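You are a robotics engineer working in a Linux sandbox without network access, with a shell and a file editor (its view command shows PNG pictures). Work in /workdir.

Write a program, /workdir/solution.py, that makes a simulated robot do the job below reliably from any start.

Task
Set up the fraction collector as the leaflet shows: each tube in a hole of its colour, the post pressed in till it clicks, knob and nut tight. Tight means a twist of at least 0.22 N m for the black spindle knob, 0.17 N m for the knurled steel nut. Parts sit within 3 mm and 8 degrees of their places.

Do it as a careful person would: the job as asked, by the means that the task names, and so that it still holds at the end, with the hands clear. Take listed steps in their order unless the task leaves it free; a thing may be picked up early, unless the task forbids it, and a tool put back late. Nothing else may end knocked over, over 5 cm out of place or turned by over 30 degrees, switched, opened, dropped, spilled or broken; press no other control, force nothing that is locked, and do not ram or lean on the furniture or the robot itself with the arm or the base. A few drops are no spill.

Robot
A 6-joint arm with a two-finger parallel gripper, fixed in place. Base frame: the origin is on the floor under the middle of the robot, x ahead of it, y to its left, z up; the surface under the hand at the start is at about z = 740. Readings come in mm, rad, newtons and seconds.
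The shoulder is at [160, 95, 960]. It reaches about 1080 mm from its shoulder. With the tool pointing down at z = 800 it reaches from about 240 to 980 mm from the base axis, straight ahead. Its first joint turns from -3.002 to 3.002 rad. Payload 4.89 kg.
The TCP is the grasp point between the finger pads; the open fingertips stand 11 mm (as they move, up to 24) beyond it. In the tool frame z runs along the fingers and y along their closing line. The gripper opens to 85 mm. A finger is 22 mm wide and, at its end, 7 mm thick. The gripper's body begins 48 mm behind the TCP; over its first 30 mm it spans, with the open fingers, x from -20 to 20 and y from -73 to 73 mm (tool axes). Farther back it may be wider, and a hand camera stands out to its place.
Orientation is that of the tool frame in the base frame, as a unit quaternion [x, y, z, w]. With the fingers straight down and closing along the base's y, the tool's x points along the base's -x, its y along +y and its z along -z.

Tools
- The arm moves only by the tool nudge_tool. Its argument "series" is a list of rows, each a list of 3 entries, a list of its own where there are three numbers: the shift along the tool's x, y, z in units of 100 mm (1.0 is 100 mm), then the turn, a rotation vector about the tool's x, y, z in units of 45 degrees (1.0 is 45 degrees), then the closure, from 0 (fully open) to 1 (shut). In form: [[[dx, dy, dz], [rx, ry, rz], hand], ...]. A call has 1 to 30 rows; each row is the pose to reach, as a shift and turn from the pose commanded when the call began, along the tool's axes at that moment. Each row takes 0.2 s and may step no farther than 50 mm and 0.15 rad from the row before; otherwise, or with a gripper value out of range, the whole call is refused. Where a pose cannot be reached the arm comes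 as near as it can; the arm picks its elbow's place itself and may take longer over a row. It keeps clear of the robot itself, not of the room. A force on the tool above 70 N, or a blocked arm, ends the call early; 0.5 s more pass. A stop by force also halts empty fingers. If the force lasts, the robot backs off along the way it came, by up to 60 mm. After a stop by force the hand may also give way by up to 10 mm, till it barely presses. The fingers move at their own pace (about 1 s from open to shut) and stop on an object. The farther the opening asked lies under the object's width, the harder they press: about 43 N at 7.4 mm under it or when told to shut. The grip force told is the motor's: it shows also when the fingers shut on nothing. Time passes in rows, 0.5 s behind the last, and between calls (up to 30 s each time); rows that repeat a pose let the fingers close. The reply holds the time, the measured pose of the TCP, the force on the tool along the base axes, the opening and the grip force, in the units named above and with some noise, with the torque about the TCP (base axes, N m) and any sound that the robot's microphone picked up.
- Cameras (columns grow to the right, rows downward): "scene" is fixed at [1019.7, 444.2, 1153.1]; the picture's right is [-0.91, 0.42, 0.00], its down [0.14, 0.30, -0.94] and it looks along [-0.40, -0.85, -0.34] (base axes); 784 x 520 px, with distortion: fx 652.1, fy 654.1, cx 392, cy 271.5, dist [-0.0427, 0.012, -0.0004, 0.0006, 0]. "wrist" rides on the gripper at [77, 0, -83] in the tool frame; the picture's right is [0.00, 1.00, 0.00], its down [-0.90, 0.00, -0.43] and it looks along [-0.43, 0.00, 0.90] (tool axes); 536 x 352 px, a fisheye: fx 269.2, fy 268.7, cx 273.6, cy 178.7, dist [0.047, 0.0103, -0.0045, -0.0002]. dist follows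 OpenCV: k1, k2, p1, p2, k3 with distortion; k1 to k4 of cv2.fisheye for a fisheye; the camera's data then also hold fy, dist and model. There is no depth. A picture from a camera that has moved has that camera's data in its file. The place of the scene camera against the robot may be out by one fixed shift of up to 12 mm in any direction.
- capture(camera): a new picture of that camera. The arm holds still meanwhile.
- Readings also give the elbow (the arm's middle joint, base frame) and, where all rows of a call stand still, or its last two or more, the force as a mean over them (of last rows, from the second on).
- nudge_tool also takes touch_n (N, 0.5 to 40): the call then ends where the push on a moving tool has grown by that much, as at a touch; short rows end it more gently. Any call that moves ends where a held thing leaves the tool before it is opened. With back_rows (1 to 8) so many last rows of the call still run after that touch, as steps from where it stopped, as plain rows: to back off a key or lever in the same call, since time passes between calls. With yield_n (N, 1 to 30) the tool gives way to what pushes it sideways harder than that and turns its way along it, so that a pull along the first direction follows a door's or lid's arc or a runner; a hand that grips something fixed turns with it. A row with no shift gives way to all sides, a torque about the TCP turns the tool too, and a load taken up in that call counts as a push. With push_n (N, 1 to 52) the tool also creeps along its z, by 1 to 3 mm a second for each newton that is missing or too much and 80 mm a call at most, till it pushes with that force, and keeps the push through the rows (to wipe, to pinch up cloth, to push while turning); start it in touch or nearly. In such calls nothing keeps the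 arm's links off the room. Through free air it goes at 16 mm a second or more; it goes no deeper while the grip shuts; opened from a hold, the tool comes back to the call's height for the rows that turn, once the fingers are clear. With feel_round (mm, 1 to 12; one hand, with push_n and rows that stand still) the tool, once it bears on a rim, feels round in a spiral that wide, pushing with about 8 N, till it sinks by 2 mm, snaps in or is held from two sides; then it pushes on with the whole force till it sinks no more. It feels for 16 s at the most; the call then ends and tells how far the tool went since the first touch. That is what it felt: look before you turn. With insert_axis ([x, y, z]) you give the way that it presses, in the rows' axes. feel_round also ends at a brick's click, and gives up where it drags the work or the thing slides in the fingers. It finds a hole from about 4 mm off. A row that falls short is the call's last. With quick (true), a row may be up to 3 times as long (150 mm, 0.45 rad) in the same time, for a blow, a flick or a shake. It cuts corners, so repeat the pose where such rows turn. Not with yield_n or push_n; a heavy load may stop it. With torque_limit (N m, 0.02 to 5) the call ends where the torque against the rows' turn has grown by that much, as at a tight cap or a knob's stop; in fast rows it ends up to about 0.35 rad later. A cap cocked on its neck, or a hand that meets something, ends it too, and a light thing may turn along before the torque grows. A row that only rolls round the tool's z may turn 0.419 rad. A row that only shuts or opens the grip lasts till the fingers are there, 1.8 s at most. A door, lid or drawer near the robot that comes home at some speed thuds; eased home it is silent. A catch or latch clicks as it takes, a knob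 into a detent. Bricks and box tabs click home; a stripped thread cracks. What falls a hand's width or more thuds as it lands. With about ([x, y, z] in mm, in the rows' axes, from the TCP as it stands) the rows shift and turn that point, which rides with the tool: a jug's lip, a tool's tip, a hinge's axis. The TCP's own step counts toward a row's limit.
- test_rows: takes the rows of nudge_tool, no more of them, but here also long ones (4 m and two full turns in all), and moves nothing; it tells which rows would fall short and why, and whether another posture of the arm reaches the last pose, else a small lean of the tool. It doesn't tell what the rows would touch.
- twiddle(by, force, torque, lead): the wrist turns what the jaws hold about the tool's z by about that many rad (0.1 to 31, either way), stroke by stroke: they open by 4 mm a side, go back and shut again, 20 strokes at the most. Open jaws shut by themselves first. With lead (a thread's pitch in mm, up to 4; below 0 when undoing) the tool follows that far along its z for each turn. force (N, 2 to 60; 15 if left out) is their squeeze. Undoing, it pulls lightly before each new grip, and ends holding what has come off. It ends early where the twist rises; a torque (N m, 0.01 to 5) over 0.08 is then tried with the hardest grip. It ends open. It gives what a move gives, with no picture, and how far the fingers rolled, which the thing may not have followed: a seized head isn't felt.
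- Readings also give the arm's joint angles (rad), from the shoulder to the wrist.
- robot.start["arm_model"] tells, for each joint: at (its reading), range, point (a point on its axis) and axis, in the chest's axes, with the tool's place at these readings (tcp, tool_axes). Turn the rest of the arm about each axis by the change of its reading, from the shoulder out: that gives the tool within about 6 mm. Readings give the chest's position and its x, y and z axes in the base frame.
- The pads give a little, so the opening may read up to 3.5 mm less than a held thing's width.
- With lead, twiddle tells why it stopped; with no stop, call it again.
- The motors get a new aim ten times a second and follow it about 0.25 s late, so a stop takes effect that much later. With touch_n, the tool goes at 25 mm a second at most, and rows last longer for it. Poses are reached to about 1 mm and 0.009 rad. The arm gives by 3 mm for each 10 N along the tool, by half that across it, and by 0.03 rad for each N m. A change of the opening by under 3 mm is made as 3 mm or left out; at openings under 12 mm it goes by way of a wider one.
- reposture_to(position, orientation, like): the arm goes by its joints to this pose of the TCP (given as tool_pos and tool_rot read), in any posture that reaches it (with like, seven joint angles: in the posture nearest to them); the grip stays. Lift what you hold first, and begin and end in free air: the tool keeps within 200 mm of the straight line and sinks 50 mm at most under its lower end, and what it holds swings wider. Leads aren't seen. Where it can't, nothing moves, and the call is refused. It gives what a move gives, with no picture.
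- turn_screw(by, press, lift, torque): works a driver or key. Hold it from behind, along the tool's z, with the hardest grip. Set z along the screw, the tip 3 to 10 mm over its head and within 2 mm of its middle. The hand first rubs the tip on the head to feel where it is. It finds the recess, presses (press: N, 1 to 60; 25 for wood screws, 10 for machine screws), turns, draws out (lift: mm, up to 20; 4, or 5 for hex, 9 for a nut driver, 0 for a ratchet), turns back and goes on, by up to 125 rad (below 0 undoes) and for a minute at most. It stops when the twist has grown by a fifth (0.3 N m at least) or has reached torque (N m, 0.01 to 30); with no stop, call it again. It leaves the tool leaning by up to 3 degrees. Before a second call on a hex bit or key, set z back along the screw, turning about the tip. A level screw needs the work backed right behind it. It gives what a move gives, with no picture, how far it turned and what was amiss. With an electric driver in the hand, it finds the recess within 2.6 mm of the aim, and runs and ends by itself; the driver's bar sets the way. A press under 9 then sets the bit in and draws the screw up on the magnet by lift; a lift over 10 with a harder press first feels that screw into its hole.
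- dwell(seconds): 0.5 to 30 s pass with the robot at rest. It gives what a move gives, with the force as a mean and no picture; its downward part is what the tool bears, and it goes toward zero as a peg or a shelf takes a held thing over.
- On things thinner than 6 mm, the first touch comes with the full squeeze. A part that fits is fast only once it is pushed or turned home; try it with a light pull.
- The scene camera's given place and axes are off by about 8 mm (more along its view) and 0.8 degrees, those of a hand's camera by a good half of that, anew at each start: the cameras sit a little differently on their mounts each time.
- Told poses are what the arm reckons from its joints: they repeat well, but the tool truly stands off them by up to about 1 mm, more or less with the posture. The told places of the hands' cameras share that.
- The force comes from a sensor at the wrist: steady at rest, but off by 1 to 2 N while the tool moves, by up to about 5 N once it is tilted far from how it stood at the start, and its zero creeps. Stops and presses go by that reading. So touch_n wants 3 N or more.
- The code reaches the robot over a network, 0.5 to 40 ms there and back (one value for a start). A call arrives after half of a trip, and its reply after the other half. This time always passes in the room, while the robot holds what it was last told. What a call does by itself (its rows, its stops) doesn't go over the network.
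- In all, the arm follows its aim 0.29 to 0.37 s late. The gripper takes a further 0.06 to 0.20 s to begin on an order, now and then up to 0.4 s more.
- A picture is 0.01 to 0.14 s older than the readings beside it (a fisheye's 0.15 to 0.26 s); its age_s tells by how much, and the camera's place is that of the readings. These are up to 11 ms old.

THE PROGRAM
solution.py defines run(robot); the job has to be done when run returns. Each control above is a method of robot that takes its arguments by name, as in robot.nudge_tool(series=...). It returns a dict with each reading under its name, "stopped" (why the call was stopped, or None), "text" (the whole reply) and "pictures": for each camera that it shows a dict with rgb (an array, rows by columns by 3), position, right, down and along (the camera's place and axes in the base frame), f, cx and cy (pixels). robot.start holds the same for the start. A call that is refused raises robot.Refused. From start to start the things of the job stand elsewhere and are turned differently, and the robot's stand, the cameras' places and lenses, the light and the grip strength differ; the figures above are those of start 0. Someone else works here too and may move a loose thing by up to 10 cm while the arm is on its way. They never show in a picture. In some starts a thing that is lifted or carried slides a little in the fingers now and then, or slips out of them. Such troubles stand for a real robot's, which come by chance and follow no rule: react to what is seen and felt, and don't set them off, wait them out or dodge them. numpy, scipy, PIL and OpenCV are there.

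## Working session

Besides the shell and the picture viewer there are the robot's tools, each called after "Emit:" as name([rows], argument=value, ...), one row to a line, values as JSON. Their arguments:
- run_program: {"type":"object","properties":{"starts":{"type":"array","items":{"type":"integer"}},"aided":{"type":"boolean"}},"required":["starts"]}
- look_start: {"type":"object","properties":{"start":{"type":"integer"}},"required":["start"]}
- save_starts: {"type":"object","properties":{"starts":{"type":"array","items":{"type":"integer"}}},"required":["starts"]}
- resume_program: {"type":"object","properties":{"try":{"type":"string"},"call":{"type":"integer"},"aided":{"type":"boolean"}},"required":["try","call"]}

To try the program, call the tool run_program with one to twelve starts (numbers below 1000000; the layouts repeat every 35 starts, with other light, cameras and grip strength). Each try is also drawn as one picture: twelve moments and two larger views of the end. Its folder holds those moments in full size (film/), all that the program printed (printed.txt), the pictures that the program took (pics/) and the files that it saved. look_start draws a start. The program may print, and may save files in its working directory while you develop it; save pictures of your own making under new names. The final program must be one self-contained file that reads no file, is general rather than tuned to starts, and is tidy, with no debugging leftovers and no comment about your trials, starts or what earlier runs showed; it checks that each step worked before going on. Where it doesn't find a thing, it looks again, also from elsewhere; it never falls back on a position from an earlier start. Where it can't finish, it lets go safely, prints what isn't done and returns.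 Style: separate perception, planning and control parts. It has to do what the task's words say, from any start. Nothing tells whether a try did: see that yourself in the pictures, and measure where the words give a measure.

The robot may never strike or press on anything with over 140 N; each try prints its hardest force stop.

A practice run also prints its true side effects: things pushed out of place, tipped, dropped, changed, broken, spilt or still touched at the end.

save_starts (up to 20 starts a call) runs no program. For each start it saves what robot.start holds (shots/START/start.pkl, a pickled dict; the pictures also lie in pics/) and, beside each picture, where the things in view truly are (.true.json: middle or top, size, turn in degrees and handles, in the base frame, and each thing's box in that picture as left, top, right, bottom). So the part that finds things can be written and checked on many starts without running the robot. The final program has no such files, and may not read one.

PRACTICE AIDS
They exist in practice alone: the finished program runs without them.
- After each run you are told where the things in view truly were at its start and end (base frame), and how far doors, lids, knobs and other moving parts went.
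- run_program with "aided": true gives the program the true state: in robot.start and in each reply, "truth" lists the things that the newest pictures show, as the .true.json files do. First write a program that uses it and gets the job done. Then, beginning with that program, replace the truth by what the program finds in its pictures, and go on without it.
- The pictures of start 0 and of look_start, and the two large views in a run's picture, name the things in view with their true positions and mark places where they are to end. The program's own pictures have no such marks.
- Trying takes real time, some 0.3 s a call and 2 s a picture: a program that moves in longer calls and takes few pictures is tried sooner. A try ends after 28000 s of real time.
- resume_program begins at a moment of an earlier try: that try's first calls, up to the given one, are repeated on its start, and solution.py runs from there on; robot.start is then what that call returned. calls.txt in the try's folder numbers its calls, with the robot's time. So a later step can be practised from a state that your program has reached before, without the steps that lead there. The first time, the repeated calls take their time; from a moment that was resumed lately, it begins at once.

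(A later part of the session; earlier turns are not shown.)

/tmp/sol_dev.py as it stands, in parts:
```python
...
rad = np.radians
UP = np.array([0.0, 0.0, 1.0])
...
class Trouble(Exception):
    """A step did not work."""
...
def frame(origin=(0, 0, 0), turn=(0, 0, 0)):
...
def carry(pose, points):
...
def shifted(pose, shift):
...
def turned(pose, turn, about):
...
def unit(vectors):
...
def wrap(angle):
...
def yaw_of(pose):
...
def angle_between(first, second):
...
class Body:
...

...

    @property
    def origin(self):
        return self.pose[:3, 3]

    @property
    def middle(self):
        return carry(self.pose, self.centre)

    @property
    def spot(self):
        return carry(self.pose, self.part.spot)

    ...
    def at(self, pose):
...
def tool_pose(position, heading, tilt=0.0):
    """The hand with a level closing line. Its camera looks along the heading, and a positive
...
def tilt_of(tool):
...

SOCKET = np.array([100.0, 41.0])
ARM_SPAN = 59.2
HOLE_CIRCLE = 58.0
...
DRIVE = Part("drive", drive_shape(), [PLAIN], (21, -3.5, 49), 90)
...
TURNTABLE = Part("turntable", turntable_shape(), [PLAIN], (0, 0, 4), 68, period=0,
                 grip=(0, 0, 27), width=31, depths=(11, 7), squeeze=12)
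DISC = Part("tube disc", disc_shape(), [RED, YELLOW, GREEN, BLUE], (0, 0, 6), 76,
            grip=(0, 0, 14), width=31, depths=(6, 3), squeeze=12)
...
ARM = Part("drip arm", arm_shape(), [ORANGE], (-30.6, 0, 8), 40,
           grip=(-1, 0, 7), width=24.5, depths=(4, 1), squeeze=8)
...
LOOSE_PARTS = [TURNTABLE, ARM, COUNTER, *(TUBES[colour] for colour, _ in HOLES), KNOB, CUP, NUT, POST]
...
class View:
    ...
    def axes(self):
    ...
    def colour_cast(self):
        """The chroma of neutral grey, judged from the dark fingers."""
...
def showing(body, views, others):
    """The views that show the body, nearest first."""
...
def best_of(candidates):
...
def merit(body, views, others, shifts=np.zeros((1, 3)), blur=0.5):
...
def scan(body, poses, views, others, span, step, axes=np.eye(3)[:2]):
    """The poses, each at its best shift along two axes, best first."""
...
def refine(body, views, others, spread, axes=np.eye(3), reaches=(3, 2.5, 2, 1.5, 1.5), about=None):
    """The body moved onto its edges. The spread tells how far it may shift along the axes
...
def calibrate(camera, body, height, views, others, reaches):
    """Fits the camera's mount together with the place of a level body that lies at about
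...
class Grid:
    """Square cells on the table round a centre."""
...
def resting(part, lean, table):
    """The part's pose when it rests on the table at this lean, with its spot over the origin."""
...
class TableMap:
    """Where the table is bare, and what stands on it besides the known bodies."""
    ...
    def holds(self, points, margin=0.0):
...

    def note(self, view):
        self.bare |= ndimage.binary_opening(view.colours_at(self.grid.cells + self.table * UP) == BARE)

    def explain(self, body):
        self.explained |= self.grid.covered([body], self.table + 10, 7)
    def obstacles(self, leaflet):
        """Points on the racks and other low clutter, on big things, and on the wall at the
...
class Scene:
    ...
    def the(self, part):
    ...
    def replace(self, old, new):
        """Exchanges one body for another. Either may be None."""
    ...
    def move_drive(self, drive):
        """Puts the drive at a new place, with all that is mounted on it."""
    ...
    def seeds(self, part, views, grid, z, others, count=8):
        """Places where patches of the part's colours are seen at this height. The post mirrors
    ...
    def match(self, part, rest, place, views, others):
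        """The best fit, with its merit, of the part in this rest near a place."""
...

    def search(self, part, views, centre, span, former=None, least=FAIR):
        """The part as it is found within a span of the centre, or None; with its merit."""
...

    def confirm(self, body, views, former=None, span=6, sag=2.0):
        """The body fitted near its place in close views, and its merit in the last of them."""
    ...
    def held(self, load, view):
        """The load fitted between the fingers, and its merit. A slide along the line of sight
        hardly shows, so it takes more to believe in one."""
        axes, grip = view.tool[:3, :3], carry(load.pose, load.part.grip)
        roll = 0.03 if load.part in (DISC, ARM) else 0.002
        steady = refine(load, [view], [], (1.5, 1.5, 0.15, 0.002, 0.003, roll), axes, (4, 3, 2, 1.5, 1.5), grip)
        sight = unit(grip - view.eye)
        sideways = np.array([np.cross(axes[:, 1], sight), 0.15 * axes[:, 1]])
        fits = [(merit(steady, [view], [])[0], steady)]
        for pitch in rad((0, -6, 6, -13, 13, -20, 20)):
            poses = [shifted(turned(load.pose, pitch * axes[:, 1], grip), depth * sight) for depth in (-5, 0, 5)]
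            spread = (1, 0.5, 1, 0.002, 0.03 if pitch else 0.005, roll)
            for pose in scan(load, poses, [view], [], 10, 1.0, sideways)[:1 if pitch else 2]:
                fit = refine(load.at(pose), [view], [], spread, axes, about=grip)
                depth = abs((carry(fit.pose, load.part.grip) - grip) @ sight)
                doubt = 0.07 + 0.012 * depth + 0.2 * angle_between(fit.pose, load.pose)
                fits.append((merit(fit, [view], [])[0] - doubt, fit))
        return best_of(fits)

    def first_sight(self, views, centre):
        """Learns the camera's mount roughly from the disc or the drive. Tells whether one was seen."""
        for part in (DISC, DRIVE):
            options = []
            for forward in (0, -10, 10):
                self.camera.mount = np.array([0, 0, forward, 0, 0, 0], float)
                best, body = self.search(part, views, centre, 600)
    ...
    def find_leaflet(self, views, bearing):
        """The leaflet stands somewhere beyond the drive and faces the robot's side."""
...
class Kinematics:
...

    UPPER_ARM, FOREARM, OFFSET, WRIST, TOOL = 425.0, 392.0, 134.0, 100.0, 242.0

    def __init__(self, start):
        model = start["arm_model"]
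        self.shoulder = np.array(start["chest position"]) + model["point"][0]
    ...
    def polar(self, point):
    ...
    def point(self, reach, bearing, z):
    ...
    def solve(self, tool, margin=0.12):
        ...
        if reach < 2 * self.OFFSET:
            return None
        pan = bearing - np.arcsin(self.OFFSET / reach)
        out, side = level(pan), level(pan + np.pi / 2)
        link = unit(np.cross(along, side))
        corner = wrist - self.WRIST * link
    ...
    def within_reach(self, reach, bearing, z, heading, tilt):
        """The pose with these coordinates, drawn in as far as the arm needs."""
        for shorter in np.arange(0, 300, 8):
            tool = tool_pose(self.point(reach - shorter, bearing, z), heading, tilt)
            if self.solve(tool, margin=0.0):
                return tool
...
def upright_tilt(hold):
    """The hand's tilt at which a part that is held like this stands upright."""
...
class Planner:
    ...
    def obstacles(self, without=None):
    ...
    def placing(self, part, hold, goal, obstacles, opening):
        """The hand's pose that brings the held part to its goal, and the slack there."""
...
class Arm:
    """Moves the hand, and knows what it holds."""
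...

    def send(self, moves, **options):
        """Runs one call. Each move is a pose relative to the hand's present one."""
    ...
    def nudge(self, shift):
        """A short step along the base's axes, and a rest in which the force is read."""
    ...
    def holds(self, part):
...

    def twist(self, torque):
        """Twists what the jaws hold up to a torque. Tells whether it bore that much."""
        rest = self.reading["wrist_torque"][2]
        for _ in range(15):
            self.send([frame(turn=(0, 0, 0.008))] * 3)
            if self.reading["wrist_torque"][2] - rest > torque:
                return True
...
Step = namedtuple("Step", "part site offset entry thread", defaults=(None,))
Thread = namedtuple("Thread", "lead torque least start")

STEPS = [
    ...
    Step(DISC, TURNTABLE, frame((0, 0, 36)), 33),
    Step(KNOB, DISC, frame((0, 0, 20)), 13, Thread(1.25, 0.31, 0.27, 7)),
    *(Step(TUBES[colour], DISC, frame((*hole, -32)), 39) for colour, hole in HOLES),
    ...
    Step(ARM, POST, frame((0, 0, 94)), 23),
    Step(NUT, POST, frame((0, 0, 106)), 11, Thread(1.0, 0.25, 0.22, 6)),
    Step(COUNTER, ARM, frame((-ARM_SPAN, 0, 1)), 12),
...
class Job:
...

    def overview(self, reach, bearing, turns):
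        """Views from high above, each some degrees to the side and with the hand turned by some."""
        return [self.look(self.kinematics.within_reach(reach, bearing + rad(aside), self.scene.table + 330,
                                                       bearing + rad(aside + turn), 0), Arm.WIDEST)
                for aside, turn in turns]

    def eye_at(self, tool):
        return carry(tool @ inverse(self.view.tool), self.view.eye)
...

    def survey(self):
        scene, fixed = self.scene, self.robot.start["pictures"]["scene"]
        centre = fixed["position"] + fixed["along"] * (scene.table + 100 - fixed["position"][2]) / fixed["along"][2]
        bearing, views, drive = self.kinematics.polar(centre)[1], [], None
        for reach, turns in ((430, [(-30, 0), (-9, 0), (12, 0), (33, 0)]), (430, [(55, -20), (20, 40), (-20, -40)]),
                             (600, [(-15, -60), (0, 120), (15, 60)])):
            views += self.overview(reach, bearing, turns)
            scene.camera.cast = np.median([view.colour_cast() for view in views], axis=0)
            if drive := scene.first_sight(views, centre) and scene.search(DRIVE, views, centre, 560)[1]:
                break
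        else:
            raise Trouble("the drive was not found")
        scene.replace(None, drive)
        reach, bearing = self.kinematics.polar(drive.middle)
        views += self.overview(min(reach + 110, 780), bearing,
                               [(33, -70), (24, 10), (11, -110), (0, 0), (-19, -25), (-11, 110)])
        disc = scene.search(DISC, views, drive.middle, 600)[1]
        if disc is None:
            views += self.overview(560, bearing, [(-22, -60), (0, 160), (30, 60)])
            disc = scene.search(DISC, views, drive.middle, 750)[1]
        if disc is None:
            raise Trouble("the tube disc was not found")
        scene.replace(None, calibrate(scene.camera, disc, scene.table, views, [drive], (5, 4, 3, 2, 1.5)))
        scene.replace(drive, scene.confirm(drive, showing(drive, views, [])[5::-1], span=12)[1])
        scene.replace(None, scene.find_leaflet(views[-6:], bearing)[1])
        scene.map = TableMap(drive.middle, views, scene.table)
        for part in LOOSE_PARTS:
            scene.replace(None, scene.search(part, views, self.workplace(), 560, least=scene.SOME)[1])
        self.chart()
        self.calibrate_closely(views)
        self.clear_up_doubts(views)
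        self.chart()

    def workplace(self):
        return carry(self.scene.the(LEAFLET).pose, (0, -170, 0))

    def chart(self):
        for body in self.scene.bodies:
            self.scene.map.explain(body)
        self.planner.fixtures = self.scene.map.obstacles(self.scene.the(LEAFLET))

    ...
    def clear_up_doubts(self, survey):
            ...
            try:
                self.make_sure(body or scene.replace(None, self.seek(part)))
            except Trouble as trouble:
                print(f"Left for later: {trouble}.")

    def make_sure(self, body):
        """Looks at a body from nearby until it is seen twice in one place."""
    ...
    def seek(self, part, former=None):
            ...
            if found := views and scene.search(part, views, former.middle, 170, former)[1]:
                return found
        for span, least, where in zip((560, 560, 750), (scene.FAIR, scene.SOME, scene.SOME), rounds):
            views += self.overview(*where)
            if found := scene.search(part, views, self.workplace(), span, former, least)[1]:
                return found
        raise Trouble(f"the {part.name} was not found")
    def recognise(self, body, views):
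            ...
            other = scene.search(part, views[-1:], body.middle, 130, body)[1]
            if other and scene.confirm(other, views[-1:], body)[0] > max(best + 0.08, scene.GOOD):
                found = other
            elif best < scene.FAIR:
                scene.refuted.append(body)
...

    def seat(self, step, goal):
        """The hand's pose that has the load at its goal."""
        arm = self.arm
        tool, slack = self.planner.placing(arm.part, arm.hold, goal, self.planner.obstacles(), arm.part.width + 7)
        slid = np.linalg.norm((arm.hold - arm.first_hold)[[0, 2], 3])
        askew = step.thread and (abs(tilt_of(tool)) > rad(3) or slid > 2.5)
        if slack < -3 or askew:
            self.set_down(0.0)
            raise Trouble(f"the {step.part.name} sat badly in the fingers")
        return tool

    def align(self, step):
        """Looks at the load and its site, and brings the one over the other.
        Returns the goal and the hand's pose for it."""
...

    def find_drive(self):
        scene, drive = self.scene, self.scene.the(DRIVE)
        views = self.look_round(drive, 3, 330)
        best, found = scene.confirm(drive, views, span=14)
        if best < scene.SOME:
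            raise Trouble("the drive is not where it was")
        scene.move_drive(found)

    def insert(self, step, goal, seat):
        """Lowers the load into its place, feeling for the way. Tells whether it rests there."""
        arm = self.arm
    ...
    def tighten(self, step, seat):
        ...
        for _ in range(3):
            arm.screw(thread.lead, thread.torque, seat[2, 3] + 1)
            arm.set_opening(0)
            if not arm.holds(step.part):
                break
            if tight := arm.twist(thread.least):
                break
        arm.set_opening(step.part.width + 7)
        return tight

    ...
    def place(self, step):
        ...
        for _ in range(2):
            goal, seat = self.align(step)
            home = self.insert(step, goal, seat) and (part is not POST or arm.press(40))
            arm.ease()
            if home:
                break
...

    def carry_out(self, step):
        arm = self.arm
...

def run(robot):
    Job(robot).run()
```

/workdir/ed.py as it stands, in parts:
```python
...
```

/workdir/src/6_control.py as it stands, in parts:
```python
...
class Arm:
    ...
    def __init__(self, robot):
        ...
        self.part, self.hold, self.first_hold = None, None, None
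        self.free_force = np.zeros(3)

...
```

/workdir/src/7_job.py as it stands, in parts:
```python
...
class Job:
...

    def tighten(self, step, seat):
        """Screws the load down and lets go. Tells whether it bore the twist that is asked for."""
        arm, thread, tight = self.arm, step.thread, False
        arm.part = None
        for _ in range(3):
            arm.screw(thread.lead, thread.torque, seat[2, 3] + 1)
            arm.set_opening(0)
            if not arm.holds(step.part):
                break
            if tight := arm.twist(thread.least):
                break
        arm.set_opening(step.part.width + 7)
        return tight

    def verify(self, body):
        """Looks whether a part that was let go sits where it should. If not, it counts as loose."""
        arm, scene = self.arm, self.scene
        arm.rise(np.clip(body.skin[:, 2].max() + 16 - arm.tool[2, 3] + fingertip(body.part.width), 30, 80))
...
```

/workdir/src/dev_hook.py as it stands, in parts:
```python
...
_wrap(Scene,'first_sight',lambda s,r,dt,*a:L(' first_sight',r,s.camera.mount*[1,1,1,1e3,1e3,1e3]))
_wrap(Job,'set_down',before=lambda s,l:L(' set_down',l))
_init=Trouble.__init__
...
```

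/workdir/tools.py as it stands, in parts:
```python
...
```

```bash
cd /workdir && export OMP_NUM_THREADS=1 && python - <<'EOF'
from ed import *
# kinematics: the robot's own body behind the shoulder
sub(PL,'''    UPPER_ARM, FOREARM, OFFSET, WRIST, TOOL = 425.0, 392.0, 134.0, 100.0, 242.0
''','''    UPPER_ARM, FOREARM, OFFSET, WRIST, TOOL = 425.0, 392.0, 134.0, 100.0, 242.0
    # The robot's body limits how far the upper arm may lean back: turns of the first joint, least lifts.
    BODY = (0.4, 0.6, 0.8, 1.2, 2.05, 2.15), (-0.6, -0.34, -0.26, -0.25, 0.05, 2.0)
''')
sub(PL,'''            return None
        elbow = self.shoulder''','''            return None
        if lift < np.interp(pan, *self.BODY) + margin / 2:
            return None
        elbow = self.shoulder''')
sub(PL,'''        """The pose with these coordinates, drawn in as far as the arm needs."""
        for shorter in np.arange(0, 300, 8):
            tool = tool_pose(self.point(reach - shorter, bearing, z), heading, tilt)
''','''        """The pose with these coordinates, moved in or out as far as the arm needs."""
        for change in sorted(range(-296, 297, 8), key=abs):
            tool = tool_pose(self.point(reach + change, bearing, z), heading, tilt)
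''')
# held: roll of disc and arm
between(S,'''        axes, grip = view.tool[:3, :3], carry(load.pose, load.part.grip)
        roll = 0.03''','''    def first_sight''','''        axes, grip = view.tool[:3, :3], carry(load.pose, load.part.grip)
        rolls, play = (rad((0, -4, 4, -8, 8)), 0.03) if load.part in (DISC, ARM) else ([0], 0.002)
        rolled = [turned(load.pose, roll * load.pose[:3, 2], grip) for roll in rolls]
        fits = []
        for pose in rolled:
            fit = refine(load.at(pose), [view], [], (1.5, 1.5, 0.15, 0.002, 0.003, play), axes,
                         (4, 3, 2, 1.5, 1.5), grip)
            fits.append((merit(fit, [view], [])[0] - 0.2 * angle_between(fit.pose, load.pose), fit))
        sight = unit(grip - view.eye)
        sideways = np.array([np.cross(axes[:, 1], sight), 0.15 * axes[:, 1]])
        for pitch in rad((0, -6, 6, -13, 13, -20, 20)):
            poses = [shifted(turned(pose, pitch * axes[:, 1], grip), depth * sight)
                     for pose in rolled[:3] for depth in (-5, 0, 5)]
            spread = (1, 0.5, 1, 0.002, 0.03 if pitch else 0.005, play)
            for pose in scan(load, poses, [view], [], 10, 1.0, sideways)[:1 if pitch else 2]:
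                fit = refine(load.at(pose), [view], [], spread, axes, about=grip)
                depth = abs((carry(fit.pose, load.part.grip) - grip) @ sight)
                doubt = 0.07 + 0.012 * depth + 0.2 * angle_between(fit.pose, load.pose)
                fits.append((merit(fit, [view], [])[0] - doubt, fit))
        return best_of(fits)

''')
between(S,'    def note(self, view):','    def explain','')
# search: floors, and the drive with all that is on it
between(S,'    def search(self, part','    def confirm','''    def search(self, part, views, centre, span, former=None, least=FAIR, floor=0.0):
        """The part as it is found within a span of the centre, on a floor so high over the table,
        or None; with its merit."""
        others = [body for body in self.bodies if body is not former and not (part is DRIVE and body in self.mounted)]
        grid = Grid(centre, span, 4 if part.patch < 60 else 8)
        found = []
        for rests, weight in [(part.rests, 1.0)] + [([rest], 0.75) for rest in part.rare_rests]:
            for rest in (resting(part, rad(lean), self.table + floor + height) for lean, height in rests):
                for seed in self.seeds(part, views, grid, carry(rest, part.spot)[2], others):
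                    fit, body = self.match(part, rest, seed, views, others)
                    found.append((fit * weight, body))
            if best_of(found)[0] > self.GOOD * weight:
                break
        return best_of(item for item in found if item[0] > least)

    def search_on_drive(self, part, views, former=None):
        """The part as it is found lying on the drive's deck, the turntable or the disc, or None."""
        drive = self.the(DRIVE)
        floors = [DECK] + [body.origin[2] + 5 - self.table for body in self.mounted if body.part in (TURNTABLE, DISC)]
        return best_of(self.search(part, views, drive.middle, 130, former, floor=floor) for floor in floors)[1]

''')
sub(P,'SOCKET = np.array([100.0, 41.0])\n','DECK = 49.0\nSOCKET = np.array([100.0, 41.0])\n')
# job
sub(J,'Thread(1.25, 0.31, 0.27, 7)','Thread(1.25, 0.31, 0.27, 8.3)')
sub(J,'Thread(1.0, 0.25, 0.22, 6)','Thread(1.0, 0.25, 0.22, 6.5)')
sub(J,'''Thread = namedtuple("Thread", "lead torque least start")
''','''# A thread is run down to a torque, must then bear a least one, and starts so high over its seat.
Thread = namedtuple("Thread", "lead torque least start")
''')
between(J,'    def overview','    def eye_at','''    def overview(self, reach, bearing, turns):
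        """Views from high above, each some degrees to the side and with the hand turned by some."""
        poses = [self.kinematics.within_reach(reach, bearing + rad(aside), self.scene.table + 330,
                                              bearing + rad(aside + turn), 0) for aside, turn in turns]
        return [self.view for pose in poses if self.attempt(self.look, pose, Arm.WIDEST)]

''')
between(J,'    def survey','    def workplace','''    def survey(self):
        """Finds the drive, the leaflet, the loose parts and the bare table."""
        scene = self.scene
        views = self.survey_drive()
        drive = scene.the(DRIVE)
        reach, bearing = self.kinematics.polar(drive.middle)
        views += self.overview(min(reach + 110, 780), bearing,
                               [(33, -70), (24, 10), (11, -110), (0, 0), (-19, -25), (-11, 110)])
        disc = scene.search(DISC, views, drive.middle, 600)[1]
        if disc is None:
            views += self.overview(560, bearing, [(-22, -60), (0, 160), (30, 60)])
            disc = scene.search(DISC, views, drive.middle, 750)[1]
        if disc is None:
            raise Trouble("the tube disc was not found")
        scene.replace(None, calibrate(scene.camera, disc, scene.table, views, [drive], (5, 4, 3, 2, 1.5)))
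        scene.replace(drive, scene.confirm(drive, showing(drive, views, [])[5::-1], span=12)[1])
        scene.replace(None, scene.find_leaflet(views[-6:], bearing)[1])
        scene.map = TableMap(drive.middle, views, scene.table)
        for part in LOOSE_PARTS:
            scene.replace(None, scene.search(part, views, self.workplace(), 560, least=scene.SOME)[1])
        self.chart()
        self.calibrate_closely(views)
        self.clear_up_doubts(views)
        self.chart()

    def survey_drive(self):
        """Finds the drive near the place that the fixed camera looks at. Returns the views."""
        scene, fixed = self.scene, self.robot.start["pictures"]["scene"]
        centre = fixed["position"] + fixed["along"] * (scene.table + 100 - fixed["position"][2]) / fixed["along"][2]
        bearing, views = self.kinematics.polar(centre)[1], []
        for reach, turns in ((430, [(-30, 0), (-9, 0), (12, 0), (33, 0)]),
                             (430, [(55, -20), (20, 40), (-20, -40)]),
                             (600, [(-15, -60), (0, 120), (15, 60)])):
            views += self.overview(reach, bearing, turns)
            if views:
                scene.camera.cast = np.median([view.colour_cast() for view in views], axis=0)
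                if scene.first_sight(views, centre) and scene.replace(None, scene.search(DRIVE, views, centre, 560)[1]):
                    return views
        raise Trouble("the drive was not found")

''')
sub(J,'''                return found
        raise Trouble(f"the {part.name} was not found")''','''                return found
        views = self.look_round(scene.the(DRIVE), 4, 300)
        if found := views and scene.search_on_drive(part, views, former):
            return found
        raise Trouble(f"the {part.name} was not found")''')
sub(J,'''            if other and scene.confirm(other, views[-1:], body)[0] > max(best + 0.08, scene.GOOD):
                found = other
''','''            better, other = scene.confirm(other, views[-1:], body) if other else (0.0, None)
            if better > max(best + 0.08, scene.GOOD):
                found = other
''')
between(J,'    def seat(self','    def align','''    def seat(self, step, goal):
        """The hand's pose that has the load at its goal."""
        arm = self.arm
        tool, slack = self.planner.placing(arm.part, arm.hold, goal, self.planner.obstacles(), arm.part.width + 7)
        if slack < -3:
            self.give_up_grip(f"there is no room to fit the {step.part.name} as it is held")
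        return tool

    def give_up_grip(self, reason):
        self.set_down(0.0)
        raise Trouble(reason)

''')
between(J,'    def find_drive','    def insert','''    def find_drive(self):
        scene, drive = self.scene, self.scene.the(DRIVE)
        views = self.look_round(drive, 3, 330)
        options = [scene.confirm(drive, views, span=14), scene.search(DRIVE, views, drive.middle, 150, drive)]
        best, found = best_of(options)
        if best < scene.SOME:
            raise Trouble("the drive is not where it was")
        scene.move_drive(found)

''')
between(J,'''            arm.screw(thread.lead''','''        arm.set_opening(step.part.width + 7)''','''            arm.screw(thread.lead, thread.torque, seat[2, 3] + 1)
            free_torque = arm.torque
            arm.set_opening(0)
            if not arm.holds(step.part):
                break
            if tight := arm.twist(free_torque + thread.least):
                break
''')
sub(J,'''            goal, seat = self.align(step)
''','''            goal, seat = self.align(step)
            if step.thread and (abs(tilt_of(seat)) > rad(3) or arm.slide > 2.5):
                self.give_up_grip(f"the {part.name} sat askew in the fingers")
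''')
sub(J,'''            self.set_down(0.0)
            raise Trouble(f"the {part.name} did not go in")''','''            self.give_up_grip(f"the {part.name} did not go in")''')
between(J,'    def carry_out','def run(robot)','''    def attempt(self, action, *arguments):
        """Tells whether the action went through, and prints why if it did not."""
        try:
            action(*arguments)
        except Exception as trouble:
            print(f"Trouble: {trouble}.")
            return False
        return True

    def fit(self, step):
        """Takes the step's part, anew as long as it needs turning over, and puts it in its place."""
        for _ in range(4):
            if self.arm.part:
                return self.place(step)
            grasp = self.take(self.choose(step.part, self.goal(step)), self.goal(step))
            if grasp.lean is not None:
                self.set_down(grasp.lean)
        raise Trouble(f"the {step.part.name} is not yet the right way up")

    def carry_out(self, step):
        if not any(self.attempt(self.fit, step) for _ in range(self.TRIES)):
            raise Trouble(f"the {step.part.name} could not be fitted")

    def assemble(self):
        self.survey()
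        while self.left:
            self.carry_out(self.left[0])
            self.left.pop(0)

    def let_go(self):
        """Rests any load on the table, upright or as it is held, or else on what is under it."""
        arm = self.arm
        if arm.part and not self.attempt(self.set_down, 0.0) and arm.part:
            self.attempt(self.set_down, upright_tilt(arm.hold))
        if arm.part:
            arm.touch_down(self.scene.table, 3.5)
            arm.release()
            arm.rise(80)

    def withdraw(self):
        reach, bearing = self.kinematics.polar(self.arm.tool[:3, 3])
        self.go(self.kinematics.within_reach(min(reach, 520), bearing, self.scene.table + 330, bearing, 0))

    def run(self):
        for action in (self.assemble, self.let_go, self.withdraw):
            self.attempt(action)
        print("Not done: " + ", ".join(step.part.name for step in self.left) if self.left else "All is set up.")


''')
sub(J,'''            try:
                self.make_sure(body or scene.replace(None, self.seek(part)))
            except Trouble as trouble:
                print(f"Left for later: {trouble}.")
''','''            self.attempt(lambda: self.make_sure(body or scene.replace(None, self.seek(part))))
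''')
sub(C,'''    def twist(self, torque):
        """Twists what the jaws hold up to a torque. Tells whether it bore that much."""
        rest = self.reading["wrist_torque"][2]
''','''    def twist(self, torque):
        """Twists what the jaws hold up to a torque. Tells whether it bore that much."""
''')
sub(C,'if self.reading["wrist_torque"][2] - rest > torque:','if self.torque > torque:')
sub(C,'''    def send(self''','''    @property
    def torque(self):
        return self.reading["wrist_torque"][2]

    @property
    def slide(self):
        """How far the load has slid along the pads since it was taken."""
        return np.linalg.norm((self.hold - self.first_hold)[[0, 2], 3])

    def send(self''')
# dev hook: log tracebacks of unexpected errors
sub(H,'def run(robot):','''def _attempt(self,action,*a):
    try: action(*a)
    except Exception as e:
        print(f"Trouble: {e}.")
        if not isinstance(e,Trouble): L('!! CRASH',traceback.format_exc())
        return False
    return True
Job.attempt=_attempt
def run(robot):''')
EOF
cat build.sh; ./build.sh dev; python - <<'EOF'
from dv import *
for r,ns in (('020_start43',(25,26,27)),('020_start41',(25,26,27)),('020_start50',(27,29)),('020_start57',(25,))):
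  for n in ns:
    d=pickle.load(open(f'{rundir(r)}/v{n:03d}.pkl','rb'));v,sc=lv(r,n)
    if not v.held: continue
    load=v.held.at(v.tool@d['hold0']);t=time.time();m,f=sc.held(load,v)
    print(r,n,d['part'],'%.2f'%m,(f.origin-load.origin)@v.tool[:3,:3],'%.1f'%np.degrees(wrap(yaw_of(f.pose)-yaw_of(load.pose))),'%.1fs'%(time.time()-t))
EOF
grep -h "Tz" runs/020_start5[2-8]/log.txt | grep -A3 "rose to the torque" | cut -c1-140 | head -24
```

```text
#!/bin/bash
# build.sh [dev]
cd /workdir
cat src/[0-9]*.py > solution.py
[ "$1" = dev ] && cat src/dev_hook.py >> solution.py
python -m py_compile solution.py && (python -m pyflakes solution.py 2>/dev/null; wc -l solution.py)
1954 solution.py
020_start43 25 tube disc 0.86 [ 0.424 -0.284  0.415] -4.8 1.4s
020_start43 26 tube disc 0.86 [-0.698 -0.739  0.365] -4.6 1.3s
020_start43 27 tube disc 0.86 [-0.068 -0.906  0.343] -4.6 1.3s
020_start41 25 tube disc 0.89 [-0.543  0.831 -0.12 ] 0.0 1.3s
020_start41 26 tube disc 0.71 [-4.082  0.694  6.436] 0.0 1.3s
020_start41 27 tube disc 0.65 [-3.857  0.5    6.575] -0.2 1.4s
020_start50 27 tube disc 0.74 [ 0.729 -1.382 -0.471] -4.4 1.4s
020_start50 29 tube disc 0.72 [ 0.848 -1.358 -0.461] -4.4 1.4s
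020_start57 25 tube disc 0.81 [-0.106  0.406 -0.143] 0.1 1.4s
  .104 t400 {'by': 25, 'force': 25, 'torque': 0.31, 'lead': 1.25} n0 601.1,-403.4,142.3 h-64 t0.4 F[0.7 0.7 0.3] Tz0.02 w53.1/0 fingers roll
  .105 t402  n3 601.1,-403.3,142.4 h-64 t0.5 F[0.5 0.7 0.5] Tz-0.16 w35.7/41
  .106 t403  n3 601.1,-403.3,142.4 h-64 t0.4 F[0.2 0.3 0.7] Tz-0.02 w35.7/40
  .107 t404  n3 601.1,-403.3,142.3 h-65 t0.3 F[0.2 0.2 0.3] Tz0.09 w35.1/41
--
  .341 t1006 {'by': 25, 'force': 25, 'torque': 0.25, 'lead': 1.0} n0 559.2,-503.3,190.0 h-55 t-0.2 F[0.6 0.4 0.6] Tz-0.01 w36.3/0 fingers ro
  .342 t1007  n3 559.2,-503.3,190.1 h-55 t-0.2 F[0.7 0.4 0.7] Tz-0.01 w24.0/41
  .343 t1009  n3 559.2,-503.3,190.1 h-55 t-0.2 F[0.6 0.3 0.6] Tz0.15 w24.0/41
  .344 t1010  n3 559.2,-503.3,190.1 h-55 t-0.2 F[0.6 0.3 0.6] Tz0.16 w24.0/41
--
  .96 t385 {'by': 25, 'force': 25, 'torque': 0.31, 'lead': 1.25} n0 473.8,600.5,143.0 h78 t-0.3 F[0.5 0.1 0.2] Tz0.00 w52.5/0 fingers rolled
  .97 t387  n3 473.8,600.5,143.1 h78 t-0.3 F[ 0.7 -0.1  0.5] Tz-0.01 w34.8/22
  .98 t388  n3 473.8,600.4,143.0 h78 t-0.3 F[ 0.8 -0.1  0.2] Tz0.16 w34.8/22
  .99 t390  n3 473.8,600.4,143.0 h77 t-0.3 F[0.4 0.1 0.2] Tz0.20 w34.8/22
--
  .330 t984 {'by': 25, 'force': 25, 'torque': 0.25, 'lead': 1.0} n0 573.6,559.4,193.7 h24 t-0.4 F[ 1.2 -0.2 -0.2] Tz-0.01 w36.6/0 fingers ro
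  .331 t986  n3 573.6,559.4,193.7 h24 t-0.4 F[ 1.2 -0.2 -0.1] Tz0.00 w24.4/22
  .332 t987  n3 573.6,559.5,193.7 h23 t-0.4 F[ 1.2 -0.3 -0.2] Tz0.15 w24.4/22
  .333 t989  n3 573.6,559.5,193.7 h23 t-0.5 F[ 1.2 -0.3 -0.2] Tz0.19 w24.4/22
--
  .97 t396 {'by': 25, 'force': 25, 'torque': 0.31, 'lead': 1.25} n0 686.3,247.7,144.0 h39 t0.3 F[-0.5  0.6  0.2] Tz0.02 w54.0/0 fingers roll
  .98 t398  n3 686.3,247.7,144.0 h39 t0.3 F[-0.5  0.6  0.7] Tz0.00 w35.0/28
  .99 t399  n3 686.3,247.6,144.0 h39 t0.3 F[-0.5  0.8  1.1] Tz0.06 w35.0/27
  .100 t400  n3 686.3,247.6,144.0 h39 t0.3 F[-0.4  0.5  1.3] Tz0.25 w35.0/28
```

```bash
cd /workdir && for r in 019_start11 019_start12 020_start56 020_start50; do echo "## $r"; awk '/STEP nut/{p=1} /STEP drop/{p=0} p' runs/$r/log.txt | python -c "
import sys,re
o=[]
on=False
for l in sys.stdin:
    if 'strokes' in l:
        on=True;o.append('\nTW z%s %s roll %s %s |'%(re.search(r',([-\d.]+) h',l)[1],re.search(r' h[-\d]+',l)[0],re.search(r'rolled: ([\d.]+)',l)[1],l[l.find('stopped'):][:60].strip() if 'stopped' in l else ''))
    elif on and ' n3 ' in l: o.append(re.search(r'Tz([-\d.]+)',l)[1]+'/'+re.search(r' w([\d./]+)',l)[1].split('.')[0])
print(' '.join(o))
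"; done
```

```text
## 019_start11

TW z191.5  h-117 roll 18.5  | -0.01/37 
TW z189.9  h-117 roll 15.708  | 0.02/37 
TW z189.5  h7 roll 7.121 stopped: the twist at the wrist rose to the torque asked for | 0.01/24 0.01/24 0.19/24 0.19/24 0.15/24 0.20/24 0.19/24 0.16/24 0.18/24 0.17/24 0.21/24 0.18/24 0.16/24 0.21/24 0.17/24 0.16/24 
TW z189.5  h-28 roll 4.625 stopped: the twist at the wrist rose to the torque asked for | 0.02/24 0.02/24 0.18/24 0.19/24 0.16/24 0.20/24 0.18/24 0.19/24 0.19/24 0.18/24 0.18/24 0.17/24 0.18/24 0.17/24 0.16/24 0.17/24 
TW z189.4  h146 roll 6.074 stopped: the twist at the wrist rose to the torque asked for | 0.02/24 0.17/24 0.26/24 0.00/31
## 019_start12

TW z189.2  h177 roll 18.5  | 0.00/38 
TW z186.0  h177 roll 15.708  | 0.01/37 
TW z188.1  h-33 roll 4.416 stopped: the twist at the wrist rose to the torque asked for | 0.03/24 0.04/24 0.20/24 0.22/24 0.18/24 0.17/24 0.22/24 0.16/24 0.17/24 0.18/24 0.19/24 0.18/24 0.19/24 0.20/24 0.20/24 0.20/24 
TW z188.0  h-36 roll 2.915 stopped: the twist at the wrist rose to the torque asked for | 0.02/24 0.18/24 0.18/24 0.22/24 0.19/24 0.21/24 0.20/24 0.23/24 0.19/24 0.22/24 0.19/24 0.23/24 0.19/24 0.21/24 0.22/24 0.15/24 
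TW z187.5  h-41 roll 2.932 stopped: the twist at the wrist rose to the torque asked for | 0.01/24 0.19/24 0.19/24 0.22/24 0.20/24 0.23/24 0.24/24 0.02/31
## 020_start56

TW z190.2  h-161 roll 18.5  | 0.01/37 
TW z188.3  h-161 roll 15.708  | 0.02/37 
TW z188.7  h28 roll 3.962 stopped: the twist at the wrist rose to the torque asked for | 0.03/24 0.18/24 0.17/24 0.21/24 0.23/24 0.19/24 0.24/24 0.18/24 0.25/24 0.18/24 0.23/24 0.23/24 0.25/24 0.24/24 0.25/24 0.25/24 
TW z189.1  h-7 roll 3.63 stopped: the twist at the wrist rose to the torque asked for | 0.02/24 0.18/24 0.22/24 0.21/24 0.21/24 0.20/24 0.25/24 0.01/31
## 020_start50

TW z190.8  h-131 roll 18.5  | -0.02/37 
TW z187.3  h-130 roll 15.708  | -0.01/37 
TW z185.7  h51 roll 4.032 stopped: the twist at the wrist rose to the torque asked for | 0.00/24 0.11/24 0.11/24 0.20/24 0.14/24 0.12/24 0.17/24 0.15/24 0.16/24 0.12/24 0.17/24 0.17/24 0.13/24 0.17/24 0.18/24 0.13/24 
TW z185.6  h40 roll 0.0 stopped: the twist at the wrist rose to the torque asked for | 0.00/24 0.16/24 0.20/24 0.15/24 0.21/24 0.20/24 0.22/24 0.23/24 -0.01/31
```

```bash
cd /workdir && export OMP_NUM_THREADS=1 && python - <<'EOF'
from ed import *
sub(J,'Thread(1.25, 0.31, 0.27, 8.3)','Thread(1.25, 0.31, 0.25, 8.3)')
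sub(J,'Thread(1.0, 0.25, 0.22, 6.5)','Thread(1.0, 0.25, 0.2, 6.5)')
between(J,'    def tighten','    def verify','''    def tighten(self, step, seat):
        """Screws the load down and lets go. Tells whether it bore enough twist."""
        arm, thread, borne = self.arm, step.thread, 0.0
        arm.part, aim = None, thread.least + 0.025
        for _ in range(3):
            arm.screw(thread.lead, thread.torque, seat[2, 3] + 1)
            arm.zero_torque()
            arm.set_opening(0)
            if not arm.holds(step.part):
                break
            borne = max(borne, arm.twist(aim))
            if borne > aim:
                break
        arm.set_opening(step.part.width + 7)
        return borne > thread.least

''')
between(C,'    def twist','\n\n\0'[:0] or '        return False\n\n','@@') if False else None
s=open(C).read();i=s.index('    def twist');s=s[:i]+'''    def zero_torque(self):
        """Notes the torque about the vertical while the hand is free."""
        torques = []
        for _ in range(4):
            self.nudge(0 * UP)
            torques.append(self.reading["wrist_torque"][2])
        self.free_torque = np.mean(torques)

    def twist(self, torque):
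        """Twists what the jaws hold until it bears a torque. Returns the most that it bore."""
        most = 0.0
        for turn in [0.008] * 5 + [0.018] * 20:
            self.send([frame(turn=(0, 0, turn))] * 3)
            most = max(most, self.reading["wrist_torque"][2] - self.free_torque)
            if most > torque:
                break
        return most


'''
open(C,'w').write(s)
between(C,'''    @property
    def torque''','''    @property
    def slide''','')
sub(C,'self.free_force = np.zeros(3)','self.free_force, self.free_torque = np.zeros(3), 0.0')
sub(H,"_wrap(Job,'set_down'","_wrap(Arm,'twist',lambda s,r,dt,t:L(' twist %.2f'%r))\n_wrap(Job,'set_down'")
EOF
./build.sh dev; cat sm.py
```

```text
1962 solution.py
# summary of runs: sm.py 017
import sys,glob,re
for d in sorted(sum([glob.glob(f'/workdir/runs/{a}*') for a in sys.argv[1:]],[])):
    out=[];step='survey';view=0;lowc=[];feel=[];last=''
    for l in open(d+'/log.txt'):
        l=l.strip()
        if l.startswith('== STEP'): step=l[8:].split(' call')[0].replace(' tube','').replace('drip ','').replace('drop ','')
        if l.startswith('view'): view=int(l.split()[1])
        if l.startswith('!!'): out.append(f'{step}@{view}: {l[11:]}')
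        if l.startswith('Traceback'): out.append('CRASH')
        if l.startswith('search'):
            m=re.search(r'\) ([\d.]+) \d+s',l)
            if step!='survey' or not m or float(m[1])<.33 or ' l' in l: out.append(f'{step}@{view}: '+re.sub(r'search .*? (\S+( \S+)?\(|None)',r'search \1',l,count=1)[:70] if m else f'{step}@{view}: '+l)
        if l.startswith('held'):
            m=re.match(r'held ([\d.]+) d \[(.*)\] a([\d.]+)',l);dd=[float(x) for x in m[2].split()]
            if float(m[1])<.35 or max(map(abs,dd))>2.9 or float(m[3])>4.5: out.append(f'{step}@{view+1}: {l}')
        if l.startswith('confirm') and 'l180' not in l:
            m=re.search(r'\] (-?[\d.]+) ',l)
            if float(m[1])<.4: lowc.append(f"{l.split('] ')[1].split('(')[0]}@{view}")
        if l.startswith('inserted') and ('False' in l or float(l.split()[-1])>2.5 and step not in ('knob','nut')) or l.startswith('set_down'): out.append(f'{step}@{view}: {l}')
        if l.startswith('grasp'):
            m=re.search(r'(\S+) slack (-?[\d.]+)',l)
            if float(m[2])<2: out.append(f'{step}@{view}: slack {m[2]}')
        if 'feel_round' in l: feel.append(step)
        if l.startswith('.'):
            last=l.split()[1]
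            x=re.sub(r'^.*? w[\d.]+/-?\d+ ?','',l)
            if x and not re.match(r'stopped in row \d+: the force on the tool changed|the tool went|fingers rolled: [\d.]+ strokes: \d+( stopped: the twist at the wrist rose.*)?$|heard: snap$',x): out.append(f'{step}@{view}{l.split()[0]}: {x[:110]}')
    print('##',d.split('/')[-1],last,'views',view,'feel:',','.join(feel),'| low:',', '.join(lowc))
    for o in out[:int(__import__('os').environ.get('N',25))]: print('  ',o)
    if len(out)>25: print('   ...',len(out))
```

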